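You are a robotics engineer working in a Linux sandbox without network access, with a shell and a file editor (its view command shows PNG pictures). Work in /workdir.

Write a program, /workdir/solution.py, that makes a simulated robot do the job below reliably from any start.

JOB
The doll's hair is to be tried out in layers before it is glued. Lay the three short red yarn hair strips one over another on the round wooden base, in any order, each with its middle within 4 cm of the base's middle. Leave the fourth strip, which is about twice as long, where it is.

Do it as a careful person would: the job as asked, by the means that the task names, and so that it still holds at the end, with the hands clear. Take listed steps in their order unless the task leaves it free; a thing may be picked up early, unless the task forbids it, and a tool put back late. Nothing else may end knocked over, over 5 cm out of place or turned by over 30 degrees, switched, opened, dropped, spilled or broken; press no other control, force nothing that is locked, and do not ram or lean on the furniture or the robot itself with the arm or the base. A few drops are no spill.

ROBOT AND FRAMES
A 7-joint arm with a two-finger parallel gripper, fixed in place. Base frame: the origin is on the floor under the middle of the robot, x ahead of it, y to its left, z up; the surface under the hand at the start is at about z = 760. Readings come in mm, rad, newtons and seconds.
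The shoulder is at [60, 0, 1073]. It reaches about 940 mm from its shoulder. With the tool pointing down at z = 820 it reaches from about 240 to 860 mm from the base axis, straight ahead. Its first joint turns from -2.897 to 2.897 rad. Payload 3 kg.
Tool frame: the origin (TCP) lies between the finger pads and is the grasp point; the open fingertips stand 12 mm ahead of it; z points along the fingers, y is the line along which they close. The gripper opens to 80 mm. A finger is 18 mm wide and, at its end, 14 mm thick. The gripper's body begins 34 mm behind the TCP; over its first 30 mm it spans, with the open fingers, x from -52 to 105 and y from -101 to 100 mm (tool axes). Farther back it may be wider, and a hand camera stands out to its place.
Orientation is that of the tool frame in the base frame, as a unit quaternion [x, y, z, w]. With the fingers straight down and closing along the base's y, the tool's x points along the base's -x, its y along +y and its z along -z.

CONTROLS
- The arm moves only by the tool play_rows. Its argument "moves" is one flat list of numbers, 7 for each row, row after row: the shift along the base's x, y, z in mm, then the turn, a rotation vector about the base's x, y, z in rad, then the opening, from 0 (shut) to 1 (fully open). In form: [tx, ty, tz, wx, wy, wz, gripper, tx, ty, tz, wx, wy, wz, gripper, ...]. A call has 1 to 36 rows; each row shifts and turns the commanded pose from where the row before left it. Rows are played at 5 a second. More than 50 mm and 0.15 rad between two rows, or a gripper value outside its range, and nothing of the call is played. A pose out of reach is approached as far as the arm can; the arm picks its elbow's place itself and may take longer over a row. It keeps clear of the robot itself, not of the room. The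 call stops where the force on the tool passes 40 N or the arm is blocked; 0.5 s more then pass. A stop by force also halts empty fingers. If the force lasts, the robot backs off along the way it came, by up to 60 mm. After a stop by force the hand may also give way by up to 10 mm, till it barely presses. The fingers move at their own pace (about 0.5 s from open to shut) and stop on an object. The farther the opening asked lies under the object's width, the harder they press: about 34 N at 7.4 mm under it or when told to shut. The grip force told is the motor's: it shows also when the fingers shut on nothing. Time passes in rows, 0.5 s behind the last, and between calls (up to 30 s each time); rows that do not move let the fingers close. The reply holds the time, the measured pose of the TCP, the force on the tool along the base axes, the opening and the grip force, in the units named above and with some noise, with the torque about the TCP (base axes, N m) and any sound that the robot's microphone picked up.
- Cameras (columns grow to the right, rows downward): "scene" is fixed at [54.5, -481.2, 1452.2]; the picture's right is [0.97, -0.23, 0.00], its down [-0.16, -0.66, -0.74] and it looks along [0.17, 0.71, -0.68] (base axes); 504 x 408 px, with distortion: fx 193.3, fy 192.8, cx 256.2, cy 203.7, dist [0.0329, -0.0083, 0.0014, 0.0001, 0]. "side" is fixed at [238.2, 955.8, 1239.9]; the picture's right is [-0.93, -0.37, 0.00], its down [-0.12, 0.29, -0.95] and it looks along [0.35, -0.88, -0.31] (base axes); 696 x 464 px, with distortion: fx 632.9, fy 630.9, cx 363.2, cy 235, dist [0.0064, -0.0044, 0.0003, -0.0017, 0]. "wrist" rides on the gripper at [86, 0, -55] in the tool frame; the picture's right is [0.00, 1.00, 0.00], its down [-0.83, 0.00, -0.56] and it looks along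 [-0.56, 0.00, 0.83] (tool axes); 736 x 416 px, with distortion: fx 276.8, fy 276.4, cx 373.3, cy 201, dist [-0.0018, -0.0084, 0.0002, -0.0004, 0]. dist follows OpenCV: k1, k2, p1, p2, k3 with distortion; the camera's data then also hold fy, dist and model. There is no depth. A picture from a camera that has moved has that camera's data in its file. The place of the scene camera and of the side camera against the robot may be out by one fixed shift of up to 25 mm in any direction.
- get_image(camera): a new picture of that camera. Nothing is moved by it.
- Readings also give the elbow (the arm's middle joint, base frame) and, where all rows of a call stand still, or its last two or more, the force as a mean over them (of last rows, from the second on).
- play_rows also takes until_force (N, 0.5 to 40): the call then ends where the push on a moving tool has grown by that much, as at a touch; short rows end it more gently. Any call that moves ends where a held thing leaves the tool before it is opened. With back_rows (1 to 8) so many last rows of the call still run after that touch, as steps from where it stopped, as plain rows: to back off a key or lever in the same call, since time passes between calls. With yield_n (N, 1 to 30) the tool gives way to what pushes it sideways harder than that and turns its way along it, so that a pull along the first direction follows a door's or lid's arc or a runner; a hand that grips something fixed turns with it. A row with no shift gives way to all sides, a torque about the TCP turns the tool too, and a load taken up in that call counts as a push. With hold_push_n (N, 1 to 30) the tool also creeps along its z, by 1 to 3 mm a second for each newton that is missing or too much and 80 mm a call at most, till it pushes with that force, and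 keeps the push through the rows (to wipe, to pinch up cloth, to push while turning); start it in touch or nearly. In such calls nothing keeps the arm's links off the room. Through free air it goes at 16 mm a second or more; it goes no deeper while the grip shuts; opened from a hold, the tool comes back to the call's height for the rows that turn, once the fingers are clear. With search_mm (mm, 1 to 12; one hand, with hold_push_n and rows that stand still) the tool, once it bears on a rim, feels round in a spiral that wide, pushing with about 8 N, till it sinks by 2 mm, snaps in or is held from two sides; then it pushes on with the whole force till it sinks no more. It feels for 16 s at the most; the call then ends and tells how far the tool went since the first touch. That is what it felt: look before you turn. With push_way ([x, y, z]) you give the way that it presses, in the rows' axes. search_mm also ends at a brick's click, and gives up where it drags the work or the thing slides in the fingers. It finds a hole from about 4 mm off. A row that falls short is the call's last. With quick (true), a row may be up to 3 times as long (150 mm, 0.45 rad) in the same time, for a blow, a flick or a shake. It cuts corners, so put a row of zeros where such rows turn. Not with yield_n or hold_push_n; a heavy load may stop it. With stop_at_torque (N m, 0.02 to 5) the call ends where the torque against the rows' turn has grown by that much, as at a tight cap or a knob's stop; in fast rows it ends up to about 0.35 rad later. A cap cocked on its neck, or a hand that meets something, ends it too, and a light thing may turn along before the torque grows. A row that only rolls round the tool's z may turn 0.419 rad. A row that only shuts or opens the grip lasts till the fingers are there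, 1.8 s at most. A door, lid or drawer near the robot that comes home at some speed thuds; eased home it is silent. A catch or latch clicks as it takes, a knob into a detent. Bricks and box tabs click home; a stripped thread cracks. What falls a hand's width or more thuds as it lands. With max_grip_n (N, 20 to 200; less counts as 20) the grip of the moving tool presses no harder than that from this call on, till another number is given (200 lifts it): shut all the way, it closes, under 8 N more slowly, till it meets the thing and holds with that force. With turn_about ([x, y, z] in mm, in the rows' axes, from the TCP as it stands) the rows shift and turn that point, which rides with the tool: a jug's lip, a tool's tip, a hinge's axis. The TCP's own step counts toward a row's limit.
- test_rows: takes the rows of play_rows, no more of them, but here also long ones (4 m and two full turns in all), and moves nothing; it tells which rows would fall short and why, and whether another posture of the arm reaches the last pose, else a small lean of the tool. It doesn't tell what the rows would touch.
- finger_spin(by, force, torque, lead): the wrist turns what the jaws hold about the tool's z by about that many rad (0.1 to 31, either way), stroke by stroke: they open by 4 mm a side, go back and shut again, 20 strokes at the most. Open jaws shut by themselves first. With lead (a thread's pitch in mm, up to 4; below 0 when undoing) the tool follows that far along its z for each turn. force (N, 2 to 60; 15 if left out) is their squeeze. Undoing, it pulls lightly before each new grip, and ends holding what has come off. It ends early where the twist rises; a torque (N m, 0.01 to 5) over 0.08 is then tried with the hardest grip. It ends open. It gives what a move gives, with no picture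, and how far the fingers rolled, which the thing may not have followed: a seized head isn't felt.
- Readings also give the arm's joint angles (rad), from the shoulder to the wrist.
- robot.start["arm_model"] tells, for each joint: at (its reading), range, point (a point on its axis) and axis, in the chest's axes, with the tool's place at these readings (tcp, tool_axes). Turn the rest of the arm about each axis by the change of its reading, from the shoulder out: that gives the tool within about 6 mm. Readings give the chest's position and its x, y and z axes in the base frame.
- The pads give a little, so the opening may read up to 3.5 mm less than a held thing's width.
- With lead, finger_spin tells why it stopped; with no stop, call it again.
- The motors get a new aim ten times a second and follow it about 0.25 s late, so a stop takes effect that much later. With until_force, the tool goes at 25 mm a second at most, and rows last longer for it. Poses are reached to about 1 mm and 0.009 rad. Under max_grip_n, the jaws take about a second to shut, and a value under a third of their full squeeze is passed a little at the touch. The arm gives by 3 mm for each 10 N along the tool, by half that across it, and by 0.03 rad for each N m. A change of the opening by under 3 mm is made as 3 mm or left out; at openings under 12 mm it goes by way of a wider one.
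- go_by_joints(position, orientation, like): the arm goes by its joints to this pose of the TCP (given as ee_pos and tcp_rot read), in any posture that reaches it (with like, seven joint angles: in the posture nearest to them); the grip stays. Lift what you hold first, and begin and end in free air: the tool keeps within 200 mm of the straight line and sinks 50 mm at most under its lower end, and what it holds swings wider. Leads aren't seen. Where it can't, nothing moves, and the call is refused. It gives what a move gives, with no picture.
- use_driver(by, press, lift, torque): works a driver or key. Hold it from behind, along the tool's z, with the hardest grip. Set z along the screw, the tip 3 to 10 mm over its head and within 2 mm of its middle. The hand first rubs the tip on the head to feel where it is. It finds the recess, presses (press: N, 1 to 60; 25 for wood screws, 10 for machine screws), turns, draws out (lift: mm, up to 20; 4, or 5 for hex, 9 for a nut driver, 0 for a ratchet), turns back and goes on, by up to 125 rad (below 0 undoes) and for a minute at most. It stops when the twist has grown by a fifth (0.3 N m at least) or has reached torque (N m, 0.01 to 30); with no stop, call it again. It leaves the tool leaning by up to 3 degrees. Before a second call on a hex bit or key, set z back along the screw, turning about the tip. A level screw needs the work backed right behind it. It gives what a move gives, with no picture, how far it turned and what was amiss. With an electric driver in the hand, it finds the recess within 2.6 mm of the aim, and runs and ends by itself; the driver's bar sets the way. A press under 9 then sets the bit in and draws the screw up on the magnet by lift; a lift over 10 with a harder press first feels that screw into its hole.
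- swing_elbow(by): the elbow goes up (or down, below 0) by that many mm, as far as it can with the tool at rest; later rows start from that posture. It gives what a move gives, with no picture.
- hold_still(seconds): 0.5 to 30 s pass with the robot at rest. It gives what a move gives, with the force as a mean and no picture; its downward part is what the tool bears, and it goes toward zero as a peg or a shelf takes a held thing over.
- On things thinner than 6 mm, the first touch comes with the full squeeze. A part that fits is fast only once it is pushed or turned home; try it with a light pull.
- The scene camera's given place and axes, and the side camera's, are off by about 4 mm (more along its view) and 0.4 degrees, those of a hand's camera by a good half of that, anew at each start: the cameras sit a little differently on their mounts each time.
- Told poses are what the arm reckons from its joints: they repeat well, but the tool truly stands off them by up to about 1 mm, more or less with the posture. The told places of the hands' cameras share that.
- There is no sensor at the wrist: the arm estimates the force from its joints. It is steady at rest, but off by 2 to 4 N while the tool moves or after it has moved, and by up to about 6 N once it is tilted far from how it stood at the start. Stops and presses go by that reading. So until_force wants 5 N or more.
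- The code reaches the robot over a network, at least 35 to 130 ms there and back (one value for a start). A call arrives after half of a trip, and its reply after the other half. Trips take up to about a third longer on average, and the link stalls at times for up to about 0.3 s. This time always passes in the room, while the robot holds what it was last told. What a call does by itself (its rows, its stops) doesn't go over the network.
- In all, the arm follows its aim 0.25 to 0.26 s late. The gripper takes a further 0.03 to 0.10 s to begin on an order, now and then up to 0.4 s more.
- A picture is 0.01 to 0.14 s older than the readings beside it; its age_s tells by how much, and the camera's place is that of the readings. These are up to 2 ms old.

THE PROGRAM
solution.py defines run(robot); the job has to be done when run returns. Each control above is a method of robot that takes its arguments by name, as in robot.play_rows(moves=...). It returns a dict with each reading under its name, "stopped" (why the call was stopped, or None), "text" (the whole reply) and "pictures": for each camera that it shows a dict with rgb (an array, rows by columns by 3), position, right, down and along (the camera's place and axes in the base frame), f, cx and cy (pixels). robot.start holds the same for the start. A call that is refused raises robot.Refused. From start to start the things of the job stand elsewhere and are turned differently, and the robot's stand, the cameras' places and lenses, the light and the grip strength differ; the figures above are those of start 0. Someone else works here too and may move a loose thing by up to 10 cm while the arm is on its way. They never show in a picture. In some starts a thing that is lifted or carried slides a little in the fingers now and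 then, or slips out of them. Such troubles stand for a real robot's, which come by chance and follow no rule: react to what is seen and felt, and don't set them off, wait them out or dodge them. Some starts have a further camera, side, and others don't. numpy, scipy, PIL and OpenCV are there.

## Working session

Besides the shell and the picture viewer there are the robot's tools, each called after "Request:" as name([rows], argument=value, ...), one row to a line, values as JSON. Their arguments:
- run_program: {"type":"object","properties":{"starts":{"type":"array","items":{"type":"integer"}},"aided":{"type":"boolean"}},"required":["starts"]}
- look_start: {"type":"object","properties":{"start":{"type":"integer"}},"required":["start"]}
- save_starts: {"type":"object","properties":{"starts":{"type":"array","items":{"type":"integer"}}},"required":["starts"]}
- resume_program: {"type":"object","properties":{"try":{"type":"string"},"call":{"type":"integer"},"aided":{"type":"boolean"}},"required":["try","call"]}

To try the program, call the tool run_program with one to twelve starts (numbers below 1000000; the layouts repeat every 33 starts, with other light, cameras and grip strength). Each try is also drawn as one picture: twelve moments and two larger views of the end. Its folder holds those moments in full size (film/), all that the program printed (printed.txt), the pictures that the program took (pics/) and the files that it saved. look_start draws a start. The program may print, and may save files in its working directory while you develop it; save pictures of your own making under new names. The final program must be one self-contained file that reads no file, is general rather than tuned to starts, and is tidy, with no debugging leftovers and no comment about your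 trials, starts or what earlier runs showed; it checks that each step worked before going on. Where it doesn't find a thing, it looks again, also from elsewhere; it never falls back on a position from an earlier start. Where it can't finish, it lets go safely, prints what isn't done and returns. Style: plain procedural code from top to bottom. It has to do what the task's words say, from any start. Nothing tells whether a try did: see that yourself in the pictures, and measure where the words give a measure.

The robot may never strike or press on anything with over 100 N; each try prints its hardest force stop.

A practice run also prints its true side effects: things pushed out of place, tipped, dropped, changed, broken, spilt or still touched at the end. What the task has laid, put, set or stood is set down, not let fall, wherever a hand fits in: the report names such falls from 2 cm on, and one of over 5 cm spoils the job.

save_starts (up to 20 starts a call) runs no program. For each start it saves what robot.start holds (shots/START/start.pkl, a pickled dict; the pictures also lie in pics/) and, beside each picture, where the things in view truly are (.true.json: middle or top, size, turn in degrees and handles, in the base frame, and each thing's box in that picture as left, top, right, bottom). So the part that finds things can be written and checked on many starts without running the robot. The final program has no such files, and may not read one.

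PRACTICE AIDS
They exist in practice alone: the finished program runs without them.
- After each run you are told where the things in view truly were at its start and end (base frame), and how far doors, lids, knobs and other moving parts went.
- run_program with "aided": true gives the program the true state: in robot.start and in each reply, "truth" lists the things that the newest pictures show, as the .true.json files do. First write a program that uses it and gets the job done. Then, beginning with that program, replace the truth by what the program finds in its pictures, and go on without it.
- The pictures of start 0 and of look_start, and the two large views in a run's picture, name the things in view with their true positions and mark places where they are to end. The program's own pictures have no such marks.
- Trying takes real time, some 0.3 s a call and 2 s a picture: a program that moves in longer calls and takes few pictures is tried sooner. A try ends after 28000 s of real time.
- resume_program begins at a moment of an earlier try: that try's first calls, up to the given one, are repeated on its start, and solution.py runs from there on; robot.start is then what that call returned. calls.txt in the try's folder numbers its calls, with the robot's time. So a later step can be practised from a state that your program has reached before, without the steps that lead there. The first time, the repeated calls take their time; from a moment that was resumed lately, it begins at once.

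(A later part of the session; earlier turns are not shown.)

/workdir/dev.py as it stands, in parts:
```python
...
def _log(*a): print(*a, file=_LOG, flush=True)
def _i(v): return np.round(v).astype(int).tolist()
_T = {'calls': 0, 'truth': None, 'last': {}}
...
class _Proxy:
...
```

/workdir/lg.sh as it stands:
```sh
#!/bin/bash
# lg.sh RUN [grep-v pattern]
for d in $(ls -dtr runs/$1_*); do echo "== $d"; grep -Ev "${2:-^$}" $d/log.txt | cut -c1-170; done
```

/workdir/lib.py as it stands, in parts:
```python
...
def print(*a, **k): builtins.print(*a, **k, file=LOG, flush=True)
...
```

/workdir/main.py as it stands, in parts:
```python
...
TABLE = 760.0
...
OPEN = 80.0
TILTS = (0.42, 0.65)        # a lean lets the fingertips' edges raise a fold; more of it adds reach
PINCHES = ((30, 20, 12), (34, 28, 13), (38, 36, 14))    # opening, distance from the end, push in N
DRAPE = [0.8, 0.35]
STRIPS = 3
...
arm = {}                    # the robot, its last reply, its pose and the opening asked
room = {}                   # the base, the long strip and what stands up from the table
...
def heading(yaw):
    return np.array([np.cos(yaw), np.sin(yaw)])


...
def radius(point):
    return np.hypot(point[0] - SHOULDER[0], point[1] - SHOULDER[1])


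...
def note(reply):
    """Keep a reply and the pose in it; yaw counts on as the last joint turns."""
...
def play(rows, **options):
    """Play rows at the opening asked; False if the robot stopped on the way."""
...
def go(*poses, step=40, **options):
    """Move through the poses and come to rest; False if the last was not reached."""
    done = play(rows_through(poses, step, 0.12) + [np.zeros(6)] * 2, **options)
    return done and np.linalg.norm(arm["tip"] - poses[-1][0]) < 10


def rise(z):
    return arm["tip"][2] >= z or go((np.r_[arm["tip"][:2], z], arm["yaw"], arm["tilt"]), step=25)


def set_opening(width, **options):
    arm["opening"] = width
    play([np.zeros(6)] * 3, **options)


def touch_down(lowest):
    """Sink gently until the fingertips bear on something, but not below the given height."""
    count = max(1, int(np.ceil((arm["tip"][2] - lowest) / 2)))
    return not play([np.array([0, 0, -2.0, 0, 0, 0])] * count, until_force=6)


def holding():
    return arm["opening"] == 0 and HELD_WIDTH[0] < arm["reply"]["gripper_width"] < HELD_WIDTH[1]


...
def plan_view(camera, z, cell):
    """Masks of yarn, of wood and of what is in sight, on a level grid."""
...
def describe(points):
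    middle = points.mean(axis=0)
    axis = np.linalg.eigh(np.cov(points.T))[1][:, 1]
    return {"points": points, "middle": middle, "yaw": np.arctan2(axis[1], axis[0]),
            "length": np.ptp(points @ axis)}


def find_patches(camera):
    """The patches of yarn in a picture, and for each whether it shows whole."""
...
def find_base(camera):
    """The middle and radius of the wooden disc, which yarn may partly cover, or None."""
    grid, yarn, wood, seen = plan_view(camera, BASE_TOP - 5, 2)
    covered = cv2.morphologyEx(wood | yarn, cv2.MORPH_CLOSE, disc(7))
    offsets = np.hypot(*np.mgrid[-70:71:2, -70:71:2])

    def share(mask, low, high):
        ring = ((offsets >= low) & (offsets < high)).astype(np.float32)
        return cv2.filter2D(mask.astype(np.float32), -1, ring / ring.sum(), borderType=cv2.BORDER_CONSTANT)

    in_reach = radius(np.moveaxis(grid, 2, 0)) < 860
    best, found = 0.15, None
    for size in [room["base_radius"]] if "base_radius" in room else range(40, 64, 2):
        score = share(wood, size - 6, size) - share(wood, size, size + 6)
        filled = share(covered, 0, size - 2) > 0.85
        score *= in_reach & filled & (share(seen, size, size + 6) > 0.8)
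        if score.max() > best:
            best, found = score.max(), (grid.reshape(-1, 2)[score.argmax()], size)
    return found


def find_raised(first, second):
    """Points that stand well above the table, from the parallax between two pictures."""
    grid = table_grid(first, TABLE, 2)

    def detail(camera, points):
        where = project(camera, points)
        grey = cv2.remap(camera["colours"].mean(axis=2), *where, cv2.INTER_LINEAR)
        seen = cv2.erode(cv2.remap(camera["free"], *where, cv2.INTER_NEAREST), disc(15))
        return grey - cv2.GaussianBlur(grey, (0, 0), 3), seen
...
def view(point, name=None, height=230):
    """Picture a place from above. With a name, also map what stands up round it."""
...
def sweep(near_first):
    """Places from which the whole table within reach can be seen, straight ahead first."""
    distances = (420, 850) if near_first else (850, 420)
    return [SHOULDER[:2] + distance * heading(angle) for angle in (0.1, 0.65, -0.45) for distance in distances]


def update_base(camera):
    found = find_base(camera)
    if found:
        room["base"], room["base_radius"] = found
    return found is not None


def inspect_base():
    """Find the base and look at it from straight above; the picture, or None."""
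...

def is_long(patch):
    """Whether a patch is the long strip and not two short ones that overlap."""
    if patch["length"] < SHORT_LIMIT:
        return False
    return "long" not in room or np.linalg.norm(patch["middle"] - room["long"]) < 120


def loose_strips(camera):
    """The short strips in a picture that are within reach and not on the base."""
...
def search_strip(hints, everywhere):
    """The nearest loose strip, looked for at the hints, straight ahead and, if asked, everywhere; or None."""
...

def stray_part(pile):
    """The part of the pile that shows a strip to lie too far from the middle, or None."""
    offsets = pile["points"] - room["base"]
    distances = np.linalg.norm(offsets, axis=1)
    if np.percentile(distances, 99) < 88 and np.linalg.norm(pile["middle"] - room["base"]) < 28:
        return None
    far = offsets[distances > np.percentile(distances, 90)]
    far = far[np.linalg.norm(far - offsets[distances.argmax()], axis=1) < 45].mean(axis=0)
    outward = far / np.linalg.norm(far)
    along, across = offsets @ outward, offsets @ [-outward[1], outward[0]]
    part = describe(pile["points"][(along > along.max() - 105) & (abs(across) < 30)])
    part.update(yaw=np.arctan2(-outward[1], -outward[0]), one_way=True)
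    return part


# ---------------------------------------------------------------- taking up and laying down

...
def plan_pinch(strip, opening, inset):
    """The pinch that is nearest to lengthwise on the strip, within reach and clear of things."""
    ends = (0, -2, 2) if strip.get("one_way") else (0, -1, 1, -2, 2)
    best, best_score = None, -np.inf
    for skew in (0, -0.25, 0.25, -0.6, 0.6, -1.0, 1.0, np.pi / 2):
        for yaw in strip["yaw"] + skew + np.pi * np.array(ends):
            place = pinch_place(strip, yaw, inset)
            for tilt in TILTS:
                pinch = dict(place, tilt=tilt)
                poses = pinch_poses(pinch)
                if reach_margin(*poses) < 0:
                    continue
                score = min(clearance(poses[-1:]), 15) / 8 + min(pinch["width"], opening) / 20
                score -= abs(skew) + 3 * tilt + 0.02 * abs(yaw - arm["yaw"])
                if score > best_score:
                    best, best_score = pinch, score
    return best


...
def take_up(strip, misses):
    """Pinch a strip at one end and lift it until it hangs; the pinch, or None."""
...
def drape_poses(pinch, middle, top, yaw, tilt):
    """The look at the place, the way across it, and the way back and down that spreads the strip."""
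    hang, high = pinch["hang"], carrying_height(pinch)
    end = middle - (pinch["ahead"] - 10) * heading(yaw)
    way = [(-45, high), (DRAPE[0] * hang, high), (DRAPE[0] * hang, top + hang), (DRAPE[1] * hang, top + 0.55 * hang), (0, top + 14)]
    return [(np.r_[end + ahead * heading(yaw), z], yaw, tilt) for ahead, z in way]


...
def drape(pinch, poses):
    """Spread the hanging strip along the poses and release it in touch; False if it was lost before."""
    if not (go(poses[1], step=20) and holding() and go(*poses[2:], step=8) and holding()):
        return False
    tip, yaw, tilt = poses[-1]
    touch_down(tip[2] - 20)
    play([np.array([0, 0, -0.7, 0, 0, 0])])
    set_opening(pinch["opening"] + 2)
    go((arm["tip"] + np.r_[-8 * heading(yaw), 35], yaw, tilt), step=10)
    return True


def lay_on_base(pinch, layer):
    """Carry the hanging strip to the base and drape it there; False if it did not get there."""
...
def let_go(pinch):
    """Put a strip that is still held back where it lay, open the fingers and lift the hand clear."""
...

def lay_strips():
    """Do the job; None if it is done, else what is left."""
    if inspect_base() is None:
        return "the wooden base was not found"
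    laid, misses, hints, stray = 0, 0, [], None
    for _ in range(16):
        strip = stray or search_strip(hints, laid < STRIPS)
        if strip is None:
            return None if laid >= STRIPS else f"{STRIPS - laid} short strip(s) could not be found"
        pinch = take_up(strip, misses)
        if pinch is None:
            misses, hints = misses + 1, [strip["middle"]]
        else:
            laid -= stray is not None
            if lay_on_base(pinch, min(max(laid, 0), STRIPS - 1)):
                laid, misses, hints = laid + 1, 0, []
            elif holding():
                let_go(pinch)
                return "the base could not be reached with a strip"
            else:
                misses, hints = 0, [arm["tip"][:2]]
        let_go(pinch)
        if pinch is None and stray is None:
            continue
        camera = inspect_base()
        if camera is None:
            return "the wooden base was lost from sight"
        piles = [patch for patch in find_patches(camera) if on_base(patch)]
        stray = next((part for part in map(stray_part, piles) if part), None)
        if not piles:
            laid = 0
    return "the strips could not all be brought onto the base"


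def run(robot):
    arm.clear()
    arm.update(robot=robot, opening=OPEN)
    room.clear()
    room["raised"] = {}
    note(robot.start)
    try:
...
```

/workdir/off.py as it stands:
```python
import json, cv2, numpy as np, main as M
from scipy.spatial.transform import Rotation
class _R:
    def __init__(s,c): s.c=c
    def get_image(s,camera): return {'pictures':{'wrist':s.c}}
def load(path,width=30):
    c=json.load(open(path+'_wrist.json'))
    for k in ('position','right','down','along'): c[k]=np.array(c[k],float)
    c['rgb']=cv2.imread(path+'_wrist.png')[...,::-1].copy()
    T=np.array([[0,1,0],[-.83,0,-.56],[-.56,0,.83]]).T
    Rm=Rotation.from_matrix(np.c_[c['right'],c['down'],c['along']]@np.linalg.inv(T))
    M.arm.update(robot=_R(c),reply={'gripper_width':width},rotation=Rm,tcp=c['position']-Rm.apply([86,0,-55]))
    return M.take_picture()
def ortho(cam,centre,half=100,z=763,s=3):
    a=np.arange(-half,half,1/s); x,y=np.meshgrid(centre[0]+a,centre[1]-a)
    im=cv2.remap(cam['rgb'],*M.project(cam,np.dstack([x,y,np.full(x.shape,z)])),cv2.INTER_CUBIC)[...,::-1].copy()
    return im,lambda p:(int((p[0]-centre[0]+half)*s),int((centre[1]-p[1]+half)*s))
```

```bash
cd /workdir; ./lg.sh 014 "found|pile"
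```

```text
== runs/014_start4
c6 base [594, 2] baseerr [1, 0] | (887,117) | (911,51) | (753,86)
c19 shut t34 Fz 13 w 2.5 gf 20 -> [768, 120] yaw -1.88 tilt 0.42 wid 52 ah 34 hang 87 w 2.5
c20 drape rel -0.52 tilt 0.42 clear 121 margin 53
    touch   baseerr [3, 1] | (887,117) | (911,51) | [9, -8] z774/783 o0.83 tipz 775.2 F [0, 1, 2]
    open    baseerr [3, 1] | (887,117) | (911,51) | [9, -8] z774/782 o1.00 tipz 777.6 F [0, 2, -1]
    lifted  baseerr [3, 1] | (887,117) | (911,51) | [9, -8] z774/781 o1.00 tipz 805.2 F [0, 1, -1]
    pat     baseerr [3, 1] | (887,117) | (911,51) | [10, -9] z773/779 o1.00 tipz 774.4 F [0, 2, 2]
c43 base [597, 2] baseerr [4, 0] | (887,117) | (911,51) | [9, -8] z773/780 o1.00
c54 shut t94 Fz 11 w 2.5 gf 20 -> [857, 103] yaw 0.53 tilt 0.42 wid 38 ah 48 hang 98 w 2.5
c55 drape rel -0.52 tilt 0.42 clear 135 margin 49
    touch   baseerr [4, 2] | [-6, 5] z779/797 o0.47 | (911,51) | [9, -10] z773/780 o1.00 tipz 776.3 F [1, 1, 3]
    open    baseerr [4, 2] | [-6, 5] z781/796 o0.55 | (911,51) | [9, -10] z773/778 o1.00 tipz 779.4 F [1, 1, 0]
    lifted  baseerr [4, 2] | [-6, 5] z781/796 o0.55 | (911,51) | [9, -10] z773/778 o1.00 tipz 806.4 F [1, 1, -1]
    pat     baseerr [4, 2] | [-7, 5] z779/797 o0.51 | (911,51) | [9, -9] z773/777 o1.00 tipz 777.0 F [1, 1, 3]
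c77 base [597, 3] baseerr [4, 1] | [-7, 5] z779/795 o0.55 | (911,51) | [9, -9] z773/777 o1.00
c88 shut t153 Fz 12 w 2.5 gf 20 -> [883, 42] yaw 0.30 tilt 0.42 wid 39 ah 43 hang 99 w 2.5
c89 drape rel -0.52 tilt 0.42 clear 141 margin 51
    touch   baseerr [5, 0] | [-7, 5] z776/785 o0.56 | [-1, 2] z780/789 o0.80 | [9, -9] z773/777 o1.00 tipz 778.6 F [-1, 1, 2]
    open    baseerr [5, 0] | [-8, 7] z777/785 o0.58 | [-1, 3] z782/791 o0.91 | [8, -8] z773/777 o1.00 tipz 780.6 F [0, 2, 0]
    lifted  baseerr [5, 0] | [-8, 7] z778/785 o0.57 | [-1, 3] z782/792 o0.91 | [8, -8] z773/777 o1.00 tipz 808.9 F [0, 1, 0]
    pat     baseerr [5, 0] | [-8, 8] z777/784 o0.56 | [-1, 2] z780/789 o0.98 | [8, -8] z773/776 o1.00 tipz 778.2 F [-1, 1, 2]
c112 base [597, 2] baseerr [4, 0] | [-8, 8] z778/784 o0.56 | [-1, 3] z781/788 o1.00 | [8, -8] z773/777 o1.00
== runs/014_start5
c6 base [416, 146] baseerr [0, 2] | (887,117) | (911,51) | (753,87)
c19 shut t33 Fz 12 w 2.5 gf 18 -> [764, 123] yaw -1.87 tilt 0.42 wid 51 ah 33 hang 86 w 2.5
c20 drape rel -1.31 tilt 0.42 clear 242 margin 54
    touch   baseerr [-4, 3] | (887,117) | (911,51) | [5, -3] z776/786 o0.77 tipz 777.5 F [0, -2, 3]
    open    baseerr [-4, 3] | (887,117) | (911,51) | [5, -8] z775/785 o0.94 tipz 779.5 F [-2, -2, 0]
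    lifted  baseerr [-4, 3] | (887,117) | (911,51) | [5, -8] z775/785 o0.94 tipz 807.3 F [-2, -3, -2]
    pat     baseerr [-4, 3] | (887,117) | (911,51) | [6, -8] z774/779 o1.00 tipz 774.2 F [0, -2, 2]
c42 base [411, 145] baseerr [-5, 1] | (887,117) | (911,51) | [5, -8] z774/779 o1.00
c53 shut t94 Fz 12 w 2.3 gf 20 -> [852, 98] yaw 0.53 tilt 0.42 wid 36 ah 47 hang 95 w 2.2
c54 drape rel -4.45 tilt 0.42 clear 93 margin 88
    touch   baseerr [0, -3] | [-8, 3] z778/785 o0.74 | (911,51) | [-6, 7] z774/779 o1.00 tipz 776.3 F [0, 1, 2]
    open    baseerr [0, -3] | [-7, 3] z779/787 o0.84 | (911,51) | [-6, 8] z774/779 o1.00 tipz 778.5 F [0, 0, -2]
    lifted  baseerr [0, -3] | [-7, 3] z779/787 o0.84 | (911,51) | [-6, 8] z774/779 o1.00 tipz 806.5 F [-2, 1, -1]
    pat     baseerr [0, -3] | [-7, 2] z778/786 o0.86 | (911,51) | [-6, 8] z774/779 o1.00 tipz 775.4 F [1, 1, 2]
c77 base [417, 141] baseerr [1, -3] | [-7, 1] z779/786 o0.88 | (911,51) | [-6, 8] z774/779 o1.00
c88 shut t165 Fz 13 w 2.5 gf 20 -> [878, 38] yaw 0.31 tilt 0.42 wid 38 ah 42 hang 96 w 2.5
c89 drape rel -4.44 tilt 0.42 clear 96 margin 89
    touch   baseerr [1, -2] | [-7, 0] z778/785 o0.91 | [-5, 5] z782/796 o0.67 | [-7, 8] z774/779 o1.00 tipz 778.2 F [-1, 0, 0]
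    open    baseerr [1, -2] | [-7, 2] z778/784 o0.94 | [-4, 6] z784/797 o0.73 | [-7, 9] z774/779 o1.00 tipz 780.5 F [1, 0, -1]
    lifted  baseerr [1, -2] | [-7, 2] z778/784 o0.94 | [-4, 6] z784/797 o0.73 | [-7, 9] z774/779 o1.00 tipz 807.8 F [1, 0, -2]
    pat     baseerr [1, -2] | [-7, 1] z777/784 o0.91 | [-5, 4] z781/794 o0.69 | [-6, 8] z774/779 o1.00 tipz 777.5 F [0, 0, 1]
c113 base [416, 142] baseerr [0, -2] | [-7, 2] z778/784 o0.93 | [-3, 4] z783/795 o0.78 | [-6, 8] z774/779 o1.00
```

```bash
cd /workdir && cat > e8.py <<'EOF'

def _near(p):
    t = [x for x in arm['robot'].get_image(camera='wrist')['truth'] if x['name'] == 'yarn hair strip']
    return min(t, key=lambda x: np.linalg.norm(np.array(x['centre'][:2]) - p)) if t else {'lies_open': -1, 'centre': [0, 0, 0]}
def _job(robot):
    global PINCHES
    arm.clear(); arm.update(robot=robot, opening=OPEN); room.clear(); room["raised"] = {}
    note(robot.start); inspect_base()
    S = [p for p in loose_strips(view(np.array([860., 110.]))) if p['whole']]
    S.sort(key=lambda p: radius(p['middle'])); homes = [p['middle'] for p in S]
    cfg = [(24, 12), (30, 12), (24, 6), (30, 6), (20, 14), (24, 18)]
    if robot.start['ee_pos'][0] % 2 < 1: cfg = cfg[::-1]
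    for op, inset in cfg:
        PINCHES = ((op, inset, 12),)
        for i in range(3):
            before = _near(homes[i])['lies_open']
            pinch = _take(S[i], 0)
            if pinch is None:
                _log('ACB'[i], op, inset, 'MISS', _T.pop('shut', 'noshut')); rise(TABLE + 150); continue
            w = arm['reply']['gripper_width']
            poses = drape_poses(pinch, homes[i] - 4 * heading(pinch['yaw']), TABLE, pinch['yaw'], pinch['tilt'])
            go(poses[1], step=20); go(*poses[2:], step=8); tip, yaw, tilt = poses[-1]
            held = holding()
            touch_down(tip[2] - 20); a = _near(homes[i]); spot = arm['tip'].copy()
            go((spot + [0, 0, 3], yaw, tilt)); set_opening(op + 2); b = _near(homes[i])
            touch_down(spot[2] - 5); set_opening(48)
            _log('ACB'[i], op, inset, 'before %.2f w %.1f held %d touch %.2f open %.2f' % (before, w, held, a['lies_open'], b['lies_open']), _i(b['centre']), 'yaw %.2f wid %.0f' % (yaw, pinch['width']))
            rise(TABLE + 100)
_take = take_up.__closure__[0].cell_contents if take_up.__closure__[0].cell_contents.__name__ == 'take_up' else take_up.__closure__[1].cell_contents
def run(robot): _job(_Proxy(robot))
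EOF
cat main.py dev.py e8.py > solution.py
```

```text
(no output)
```

Request:
run_program(starts=[2,3], aided=true)

```text
start 2: the program ran to its end; ended at 423 s after 238 calls; force stops 1, the hardest at 40 N; side effects: none; picture: runs/015_start2/film.png
truly, at the start (base frame, mm): yarn hair strip middle [887.0, 167.0, 761.0], its own corners [[865.0, 200.0, 761.0], [847.0, 119.0, 761.0], [937.0, 156.0, 761.0], [947.0, 195.0, 761.0]], 100% lying open; display base top [335.0, 148.0, 771.0], turned 177.0 degrees; yarn hair strip middle [911.0, 101.0, 761.0], its own corners [[867.0, 117.0, 761.0], [881.0, 65.0, 761.0], [975.0, 92.0, 761.0], [968.0, 139.0, 761.0]], 100% lying open; yarn hair strip middle [753.0, 136.0, 761.0], its own corners [[742.0, 192.0, 761.0], [720.0, 107.0, 761.0], [785.0, 110.0, 761.0], [790.0, 167.0, 761.0]], 100% lying open; display base middle [335.0, 148.0, 766.0], turned 177.0 degrees; silicone finger cap middle [548.0, 207.0, 767.0], turned 161.0 degrees; loaded glue stick middle [633.0, 436.0, 777.0], slid to 0.0 (shut 0.0, open 110.0); silicone finger cap middle [600.0, 223.0, 767.0], turned -137.0 degrees; silicone finger cap middle [630.0, 301.0, 767.0], turned -161.0 degrees; glue gun switch middle [673.0, 394.0, 795.0], slid to 8.0 (shut 0.0, open 8.0); glue gun trigger middle [663.0, 349.0, 777.0], turned to -0.0 degrees (shut 0.0, open 17.0); hot glue gun middle [679.0, 342.0, 777.0], turned -30.0 degrees
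truly, at the end (base frame, mm): yarn hair strip middle [892.0, 152.0, 763.0], its own corners [[911.0, 182.0, 763.0], [841.0, 140.0, 761.0], [884.0, 139.0, 761.0], [902.0, 175.0, 761.0]], 79% lying open; display base top [335.0, 148.0, 771.0], turned 177.0 degrees; yarn hair strip middle [947.0, 109.0, 763.0], its own corners [[920.0, 139.0, 761.0], [918.0, 88.0, 761.0], [961.0, 82.0, 761.0], [964.0, 129.0, 761.0]], 80% lying open; yarn hair strip middle [757.0, 137.0, 767.0], its own corners [[791.0, 174.0, 764.0], [752.0, 125.0, 762.0], [730.0, 116.0, 768.0], [780.0, 125.0, 763.0]], 50% lying open; glue trimming middle [806.0, 51.0, 761.0], its own corners [[764.0, 49.0, 761.0], [763.0, 45.0, 761.0], [845.0, 53.0, 761.0], [835.0, 59.0, 761.0]], 100% lying open; applicator wand middle [940.0, 252.0, 767.0], turned 6.0 degrees; yellow paint pot lid middle [1070.0, 165.0, 801.0], turned -78.0 degrees; long yarn hair strip middle [1039.0, -19.0, 761.0], its own corners [[994.0, 52.0, 761.0], [994.0, -90.0, 761.0], [1073.0, -69.0, 761.0], [1073.0, 30.0, 761.0]], 100% lying open; yellow paint pot middle [1070.0, 165.0, 781.0], turned -78.0 degrees; yarn end middle [712.0, 240.0, 761.0], its own corners [[702.0, 258.0, 761.0], [716.0, 219.0, 761.0], [719.0, 220.0, 761.0], [713.0, 247.0, 761.0]], 100% lying open; yarn end middle [816.0, 299.0, 761.0], its own corners [[802.0, 316.0, 761.0], [818.0, 292.0, 761.0], [831.0, 287.0, 761.0], [832.0, 290.0, 761.0]], 100% lying open; round paintbrush middle [760.0, 291.0, 763.0], turned -12.0 degrees; stirring stick middle [1025.0, 265.0, 761.0], turned -84.0 degrees; yarn end middle [741.0, 309.0, 764.0], its own corners [[735.0, 323.0, 761.0], [733.0, 293.0, 769.0], [747.0, 302.0, 764.0], [746.0, 319.0, 761.0]], 100% lying open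; orange paint bottle cap middle [1125.0, 225.0, 858.0], turned -111.0 degrees; glue gun stand middle [737.0, 325.0, 777.0], turned to 0.0 degrees (shut 70.0, open 0.0)
truly, parts that move: loaded glue stick slides from 0 (shut) to 110 (open) mm: 0 at the start, 0 to 0 on the way, 0 at the end; glue gun switch slides from 0 (shut) to 8 (open) mm: 8 at the start, 8 to 8 on the way, 8 at the end; glue gun trigger turns from 0 (shut) to 17 (open) degrees: -0 at the start, -0 to -0 on the way, -0 at the end; doll left arm turns from 0 (shut) to 60 (open) degrees: -0 at the start, -0 to -0 on the way, -0 at the end; doll head turns from 0 (shut) to 90 (open) degrees: 90 at the start, 90 to 90 on the way, 90 at the end; doll left leg turns from 0 (shut) to 80 (open) degrees: 0 at the start, 0 to 0 on the way, 0 at the end; doll right arm turns from 0 (shut) to 60 (open) degrees: -0 at the start, -0 to -0 on the way, -0 at the end; doll right leg turns from 0 (shut) to 80 (open) degrees: 0 at the start, 0 to 0 on the way, 0 at the end

start 3: the program ran to its end; ended at 631 s after 328 calls; force stops 0; side effects: none; picture: runs/015_start3/film.png
truly, at the start (base frame, mm): yarn hair strip middle [887.0, 117.0, 761.0], its own corners [[865.0, 150.0, 761.0], [847.0, 69.0, 761.0], [937.0, 106.0, 761.0], [947.0, 145.0, 761.0]], 100% lying open; display base top [373.0, 19.0, 771.0], turned -168.0 degrees; yarn hair strip middle [911.0, 51.0, 761.0], its own corners [[867.0, 67.0, 761.0], [881.0, 15.0, 761.0], [975.0, 42.0, 761.0], [968.0, 89.0, 761.0]], 100% lying open; yarn hair strip middle [753.0, 86.0, 761.0], its own corners [[742.0, 142.0, 761.0], [720.0, 57.0, 761.0], [785.0, 60.0, 761.0], [790.0, 117.0, 761.0]], 100% lying open; loaded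 glue stick middle [633.0, 386.0, 777.0], slid to 0.0 (shut 0.0, open 110.0); silicone finger cap middle [548.0, 157.0, 767.0], turned 161.0 degrees; glue gun switch middle [673.0, 344.0, 795.0], slid to 8.0 (shut 0.0, open 8.0); silicone finger cap middle [630.0, 251.0, 767.0], turned -161.0 degrees; glue gun cord middle [604.0, 573.0, 766.0]; glue gun trigger middle [663.0, 299.0, 777.0], turned to -0.0 degrees (shut 0.0, open 17.0); hot glue gun middle [679.0, 292.0, 777.0], turned -30.0 degrees; silicone finger cap middle [600.0, 173.0, 767.0], turned -137.0 degrees; display base middle [373.0, 19.0, 766.0], turned -168.0 degrees
truly, at the end (base frame, mm): yarn hair strip middle [912.0, 109.0, 766.0], its own corners [[930.0, 144.0, 762.0], [883.0, 96.0, 766.0], [907.0, 71.0, 763.0], [927.0, 92.0, 761.0]], 82% lying open; display base top [373.0, 19.0, 771.0], turned -168.0 degrees; yarn hair strip middle [924.0, 44.0, 763.0], its own corners [[882.0, 47.0, 761.0], [913.0, 8.0, 765.0], [951.0, 39.0, 761.0], [939.0, 84.0, 761.0]], 89% lying open; yarn hair strip middle [761.0, 78.0, 765.0], its own corners [[777.0, 116.0, 761.0], [769.0, 60.0, 761.0], [759.0, 49.0, 764.0], [779.0, 92.0, 762.0]], 47% lying open; glue trimming middle [806.0, 1.0, 761.0], its own corners [[764.0, -1.0, 761.0], [763.0, -5.0, 761.0], [845.0, 3.0, 761.0], [835.0, 9.0, 761.0]], 100% lying open; yellow paint pot lid middle [1070.0, 115.0, 801.0], turned -78.0 degrees; applicator wand middle [940.0, 202.0, 767.0], turned 6.0 degrees; yellow paint pot middle [1070.0, 115.0, 781.0], turned -78.0 degrees; stirring stick middle [1025.0, 215.0, 761.0], turned -84.0 degrees; yarn end middle [816.0, 249.0, 761.0], its own corners [[802.0, 266.0, 761.0], [818.0, 242.0, 761.0], [831.0, 237.0,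 761.0], [832.0, 240.0, 761.0]], 100% lying open; long yarn hair strip middle [1039.0, -69.0, 761.0], its own corners [[994.0, 2.0, 761.0], [994.0, -140.0, 761.0], [1073.0, -119.0, 761.0], [1073.0, -20.0, 761.0]], 100% lying open; orange paint bottle middle [1125.0, 175.0, 811.0], turned -111.0 degrees; round paintbrush middle [760.0, 241.0, 763.0], turned -12.0 degrees; yarn end middle [712.0, 190.0, 761.0], its own corners [[702.0, 208.0, 761.0], [716.0, 169.0, 761.0], [719.0, 170.0, 761.0], [713.0, 197.0, 761.0]], 100% lying open; glass lid palette middle [882.0, 309.0, 768.0], turned -90.0 degrees; blue paint bottle middle [1105.0, 245.0, 811.0], turned -66.0 degrees
truly, parts that move: loaded glue stick slides from 0 (shut) to 110 (open) mm: 0 at the start, 0 to 0 on the way, 0 at the end; glue gun switch slides from 0 (shut) to 8 (open) mm: 8 at the start, 8 to 8 on the way, 8 at the end; glue gun trigger turns from 0 (shut) to 17 (open) degrees: -0 at the start, -0 to -0 on the way, -0 at the end; doll left arm turns from 0 (shut) to 60 (open) degrees: -0 at the start, -0 to -0 on the way, -0 at the end; doll head turns from 0 (shut) to 90 (open) degrees: 90 at the start, 90 to 90 on the way, 90 at the end; glue gun stand turns from 70 (shut) to 0 (open) degrees: 0 at the start, 0 to 0 on the way, 0 at the end; doll left leg turns from 0 (shut) to 80 (open) degrees: -0 at the start, -0 to -0 on the way, -0 at the end; doll right arm turns from 0 (shut) to 60 (open) degrees: -0 at the start, -0 to -0 on the way, -0 at the end
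```

```bash
cd /workdir; for d in runs/015_*; do echo $d; sort -s -k1,1 $d/log.txt | cut -c1-130; done
```

```text
runs/015_start2
  !! text ['out of reach, approached as far as the arm can: row 4 (row 4: the arm is stretched; short by 6.0 mm and 0.0 rad)']
  !! text ['out of reach, approached as far as the arm can: row 3 (row 3: the arm is stretched; short by 8.0 mm and 0.0 rad)']
  !! text ['out of reach, approached as far as the arm can: row 24 (row 24: the arm is stretched; short by 3.0 mm and 0.0 rad)']
  !! text ['out of reach, approached as far as the arm can: row 13 (row 13: the arm is stretched; short by 3.0 mm and 0.0 rad)']
  !! text ['out of reach, approached as far as the arm can: row 3 (row 3: the arm is stretched; short by 10.0 mm and 0.0 rad)']
  !! text ['out of reach, approached as far as the arm can: row 1 (row 1: the arm is stretched; short by 5.0 mm and 0.0 rad)']
  !! text ['out of reach, approached as far as the arm can: row 30 (row 30: the arm is stretched; short by 3.0 mm and 0.0 rad)']
  !! text ['out of reach, approached as far as the arm can: row 13 (row 13: the arm is stretched; short by 3.0 mm and 0.0 rad)']
  !! STOP c186 t338.9 stopped in row 3: the force on the tool passed its limit at  [731, 111, 776] 4.2
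A 24 18 before 1.00 w 2.3 held 1 touch 0.61 open 0.74 [753, 138, 765] yaw -1.88 wid 50
A 20 14 before 0.79 w 2.3 held 1 touch 0.54 open 0.64 [751, 130, 766] yaw -1.67 wid 39
A 30 6 before 0.72 w 2.7 held 1 touch 0.46 open 0.52 [749, 127, 766] yaw -1.50 wid 35
A 24 6 before 0.52 w 2.7 held 1 touch 0.44 open 0.50 [749, 129, 766] yaw -1.84 wid 30
A 30 12 before 0.50 w 4.6 held 1 touch 0.44 open 0.49 [759, 140, 767] yaw 0.71 wid 29
A 24 12 before 0.49 w 4.6 held 1 touch 0.40 open 0.50 [757, 137, 767] yaw 0.56 wid 25
B 24 18 before 1.00 w 2.3 held 1 touch 0.54 open 0.80 [947, 109, 763] yaw 0.31 wid 38
B 20 14 MISS shut t188 Fz 12 w 1.5 gf 22
B 30 6 MISS noshut
B 24 6 MISS noshut
B 30 12 MISS noshut
B 24 12 MISS noshut
C 24 18 before 1.00 w 1.9 held 1 touch 0.56 open 0.81 [925, 191, 764] yaw 0.55 wid 34
C 20 14 before 0.81 w 1.5 held 1 touch 0.76 open 0.76 [893, 157, 763] yaw 0.23 wid 34
C 30 6 MISS shut t232 Fz 14 w 2.7 gf 23
C 24 6 MISS shut t283 Fz 12 w 2.7 gf 23
C 30 12 MISS shut t339 Fz -0 w 4.2 gf 24
C 24 12 MISS shut t392 Fz 12 w 4.6 gf 22
c6 base [332, 159] baseerr [-3, 11] | (887,167) | (911,101) | (753,136)
runs/015_start3
  !! text ['out of reach, approached as far as the arm can: row 1 (row 1: the arm is stretched; short by 8.0 mm and 0.0 rad)']
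  !! text ['out of reach, approached as far as the arm can: row 33 (row 33: the arm is stretched; short by 3.0 mm and 0.0 rad)']
  !! text ['out of reach, approached as far as the arm can: row 15 (row 15: the arm is stretched; short by 3.0 mm and 0.0 rad)']
  !! text ['out of reach, approached as far as the arm can: row 1 (row 1: the arm is stretched; short by 3.0 mm and 0.0 rad)']
  !! text ['out of reach, approached as far as the arm can: row 3 (row 3: the arm is stretched; short by 10.0 mm and 0.0 rad)']
  !! text ['out of reach, approached as far as the arm can: row 1 (row 1: the arm is stretched; short by 6.0 mm and 0.0 rad)']
  !! text ['out of reach, approached as far as the arm can: row 34 (row 34: the arm is stretched; short by 3.0 mm and 0.0 rad)']
  !! text ['out of reach, approached as far as the arm can: row 13 (row 13: the arm is stretched; short by 3.0 mm and 0.0 rad)']
  !! text ['out of reach, approached as far as the arm can: row 3 (row 3: the arm is stretched; short by 3.0 mm and 0.0 rad)']
  !! text ['out of reach, approached as far as the arm can: row 2 (row 2: the arm is stretched; short by 14.0 mm and 0.0 rad)']
  !! text ['out of reach, approached as far as the arm can: row 2 (row 2: the arm is stretched; short by 8.0 mm and 0.0 rad)']
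  !! text ['out of reach, approached as far as the arm can: row 6 (row 6: the arm is stretched; short by 3.0 mm and 0.0 rad)']
A 24 12 before 1.00 w 2.3 held 1 touch 0.47 open 0.51 [753, 94, 766] yaw -1.87 wid 45
A 30 12 before 0.48 w 4.2 held 1 touch 0.35 open 0.43 [757, 85, 766] yaw -1.66 wid 25
A 24 6 before 0.43 w 4.0 held 1 touch 0.37 open 0.51 [754, 92, 765] yaw -1.93 wid 23
A 30 6 before 0.51 w 3.8 held 1 touch 0.37 open 0.50 [769, 93, 765] yaw 0.57 wid 32
A 20 14 before 0.50 w 4.4 held 1 touch 0.32 open 0.46 [758, 94, 766] yaw 0.55 wid 28
A 24 18 before 0.51 w 4.2 held 1 touch 0.36 open 0.48 [760, 78, 765] yaw -1.92 wid 25
B 24 12 MISS shut t93 Fz 11 w 0.0 gf 12
B 30 12 before 1.00 w 2.5 held 1 touch 0.50 open 0.75 [951, 68, 763] yaw 0.44 wid 37
B 24 6 before 0.76 w 2.1 held 1 touch 0.71 open 0.86 [923, 51, 763] yaw 0.48 wid 35
B 30 6 MISS shut t402 Fz 13 w 2.3 gf 22
B 20 14 MISS shut t520 Fz 12 w 0.0 gf 3
B 24 18 MISS shut t626 Fz 11 w 0.0 gf 28
C 24 12 MISS shut t74 Fz 12 w 0.0 gf 10
C 30 12 before 1.00 w 2.7 held 1 touch 0.56 open 0.83 [940, 142, 764] yaw 0.48 wid 35
C 24 6 before 0.83 w 2.3 held 1 touch 0.76 open 0.92 [897, 120, 764] yaw 0.17 wid 32
C 30 6 before 1.00 w 2.3 held 1 touch 0.83 open 0.95 [893, 122, 764] yaw -0.15 wid 35
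C 20 14 MISS shut t493 Fz 12 w 0.0 gf 28
C 24 18 before 1.00 w 2.9 held 1 touch 0.42 open 0.81 [913, 109, 768] yaw -0.67 wid 48
c6 base [374, 18] baseerr [1, -1] | (887,117) | (911,51) | (753,86)
```

```bash
cd /workdir && ls runs/015_start2/pics | grep wrist.png | head -5; cat > t3.py <<'EOF'
from off import *
import sys
ims=[]
for p in sys.argv[3:]:
    cam=load(p,80); b=M.find_base(cam); cen=(float(sys.argv[1]),float(sys.argv[2])); print(p,b,cam['position'])
    im,px=ortho(cam,cen,half=100,z=767,s=2.5)
    grid,yarn,wood,seen=M.plan_view(cam,767,2)
    for q in grid[wood>0]: cv2.circle(im,px(q),0,(0,255,0),-1)
    if b: cv2.circle(im,px(b[0]),int(b[1]*2.5),(255,0,0),1)
    cv2.circle(im,px(cen),3,(255,255,0),-1); ims.append(im)
cv2.imwrite('m1.png',np.hstack(ims))
EOF
python t3.py 335 148 $(ls runs/015_start2/pics/*wrist.png | sed -n 2,4p | sed 's/_wrist.png//')
```

```text
000_wrist.png
002_wrist.png
005_wrist.png
007_wrist.png
010_wrist.png
runs/015_start2/pics/002 (array([353., 145.]), 40) [ 509.4   40.7 1092.6]
runs/015_start2/pics/005 (array([333., 148.]), 50) [ 329.1  166.4 1093.4]
runs/015_start2/pics/007 (array([334., 149.]), 50) [ 385.9  142.8 1093.8]
```

View /workdir/m1.png

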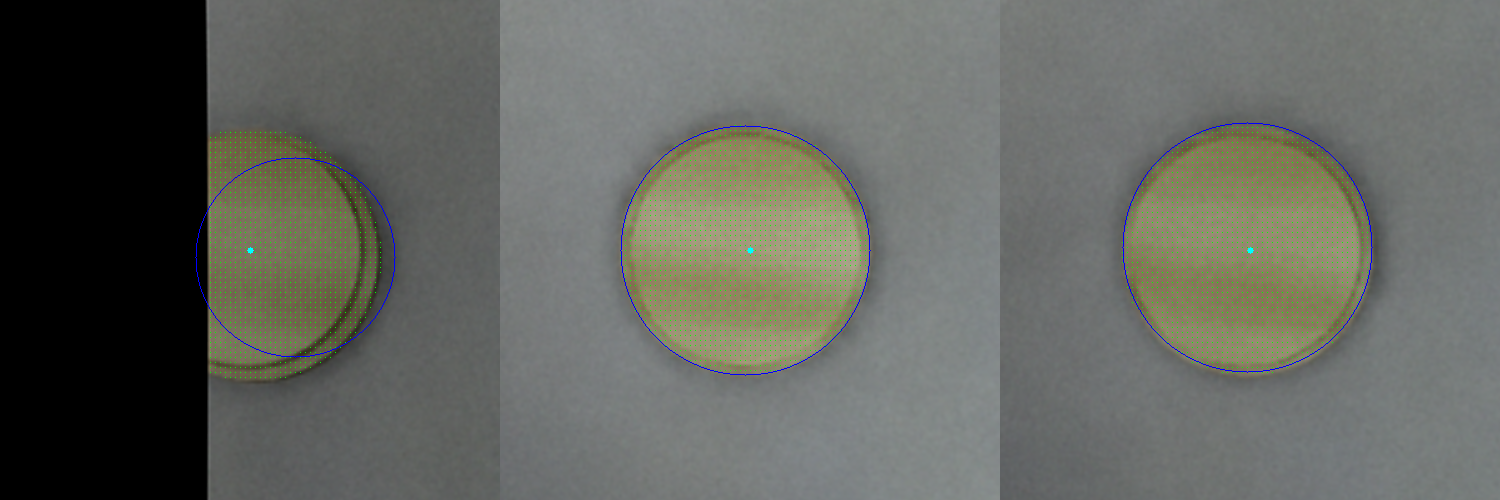

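```bash
cd /workdir && python - <<'EOF'
s=open('main.py').read()
s=s.replace("PINCHES = ((30, 20, 12), (34, 28, 13), (38, 36, 14))","PINCHES = ((30, 13, 12), (32, 21, 12), (36, 30, 13))")
s=s.replace('''    """The middle and radius of the wooden disc, which yarn may partly cover, or None."""''',
'''    """The wooden disc, which yarn may partly cover: middle, radius and how much rim shows; or None."""''')
a=s.index("    in_reach = radius(np.moveaxis"); b=s.index('def find_raised(')
s=s[:a]+'''    allowed = radius(np.moveaxis(grid, 2, 0)) < 860
    if "base" in room:
        allowed &= np.linalg.norm(grid - room["base"], axis=2) < 130
    best, found = 0.15, None
    for size in [room["base_radius"]] if "base" in room else range(40, 64, 2):
        rim = share(wood, size - 6, size) - share(wood, size, size + 6)
        rim *= allowed & (share(covered, 0, size - 2) > 0.85) & (share(seen, size, size + 6) > 0.8)
        if rim.max() > best:
            best, found = rim.max(), (grid.reshape(-1, 2)[rim.argmax()], size, rim.max())
    return found


'''+s[b:]
a=s.index('def update_base('); b=s.index('def is_long(')
s=s[:a]+'''def locate_base():
    """Search the table for the bare base, and confirm it from straight above."""
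    for place in sweep(near_first=True):
        for _ in range(3):
            found = find_base(view(place))
            if found is None:
                break
            if found[2] > 0.5 and np.linalg.norm(found[0] - place) < 80:
                room["base"], room["base_radius"] = found[:2]
                return True
            place = found[0]
    return False


def update_base(camera):
    """Follow the base, which may have been moved; False if the picture shows no sign of it."""
    found = find_base(camera)
    if found:
        room["base"] = found[0]
    return found is not None


def inspect_base():
    """A picture of the base from straight above, or None."""
    for height in (230, 290, 230):
        expected = room["base"]
        camera = view(expected, "base", height)
        if update_base(camera) or find_pile(camera):
            if np.linalg.norm(room["base"] - expected) < 30:
                return camera
    return None


def on_base(patch):
    return np.linalg.norm(patch["points"] - room["base"], axis=1).min() < room["base_radius"] - 8


def find_pile(camera):
    """All the yarn that lies on the base, wholly or in part, or None."""
    patches = [patch["points"] for patch in find_patches(camera) if on_base(patch)]
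    return describe(np.vstack(patches)) if patches else None


'''+s[b:]
a=s.index('def stray_part('); b=s.index('# ---------------------------------------------------------------- taking up')
s=s[:a]+'''def stray_part(pile, earlier):
    """The part of the pile by which a strip is to be taken again, or None.

    That is what reaches too far from the middle or, after a slip, what lies outside the earlier pile.
    """
    offsets = pile["points"] - room["base"]
    distances = np.linalg.norm(offsets, axis=1)
    fresh = np.zeros(len(offsets), bool) if earlier is None else cKDTree(earlier).query(offsets)[0] > 6
    if fresh.sum() > 700:
        distances = distances * fresh
    elif np.percentile(distances, 99) < 88 and np.linalg.norm(offsets.mean(axis=0)) < 28:
        return None
    far = offsets[np.argsort(-distances)[:500]]
    far = far[np.linalg.norm(far - far[100], axis=1) < 45].mean(axis=0)
    outward = far / np.linalg.norm(far)
    along, across = offsets @ outward, offsets @ [-outward[1], outward[0]]
    beside = abs(across) < 30
    part = describe(pile["points"][beside & (along > along[beside].max() - 100)])
    return dict(part, yaw=np.arctan2(-outward[1], -outward[0]), stray=True)


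'''+s[b:]
s=s.replace('strip.get("one_way")','strip.get("stray")')
s=s.replace('''    touch_down(tip[2] - 20)
    play([np.array([0, 0, -0.7, 0, 0, 0])])
    set_opening(pinch["opening"] + 2)
''','''    touch_down(tip[2] - 20)
    go((arm["tip"] + [0, 0, 3], yaw, tilt))     # fingers that bear on the pile would drag it as they open
    set_opening(pinch["opening"] + 2)
''')
s=s.replace("Spread the hanging strip along the poses and release it in touch;","Spread the hanging strip along the poses, set it down and release it;")
a=s.index('def lay_strips('); b=s.index('def run(robot)')
s=s[:a]+'''def lay_strips():
    """Do the job; None if it is done, else what is left."""
    if not locate_base() or inspect_base() is None:
        return "the wooden base was not found"
    laid, misses, hints, stray = 0, 0, [], None
    layers = np.full((1, 2), 1e3)       # the pile's points, from the base's middle
    for _ in range(16):
        strip = stray or search_strip(hints, laid < STRIPS)
        if strip is None:
            return None if laid >= STRIPS else f"{STRIPS - laid} short strip(s) could not be found"

        pinch = take_up(strip, misses)
        misses, hints, slipped = misses + 1, [strip["middle"]], False
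        if pinch:
            laid -= stray is not None
            slipped = not lay_on_base(pinch, np.clip(laid, 0, STRIPS - 1))
            if holding():
                let_go(pinch)
                return "the base could not be reached with a strip"
            misses, hints = 0, [arm["tip"][:2]] if slipped else []
        let_go(pinch)
        if not pinch and not stray:
            continue

        camera = inspect_base()
        if camera is None:
            return "the wooden base was lost from sight"
        pile = find_pile(camera)
        if slipped:
            beside = [patch for patch in loose_strips(camera) if np.linalg.norm(patch["middle"] - hints[0]) < 150]
            slipped = not beside and np.linalg.norm(hints[0] - room["base"]) < 150
            laid += slipped
        elif pinch:
            laid += 1
        if pile is None:
            laid, stray = 0, None
            continue
        stray = stray_part(pile, layers if slipped else None)
        if stray is None:
            layers = pile["points"] - room["base"]
    return "the strips could not all be brought onto the base"


'''+s[b:]
s=s.replace("DRAPE = [0.8, 0.35]","DRAPE = [0.9, 0.42]")
open('main.py','w').write(s)
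EOF
cat main.py dev.py > solution.py
```

```text
(no output)
```

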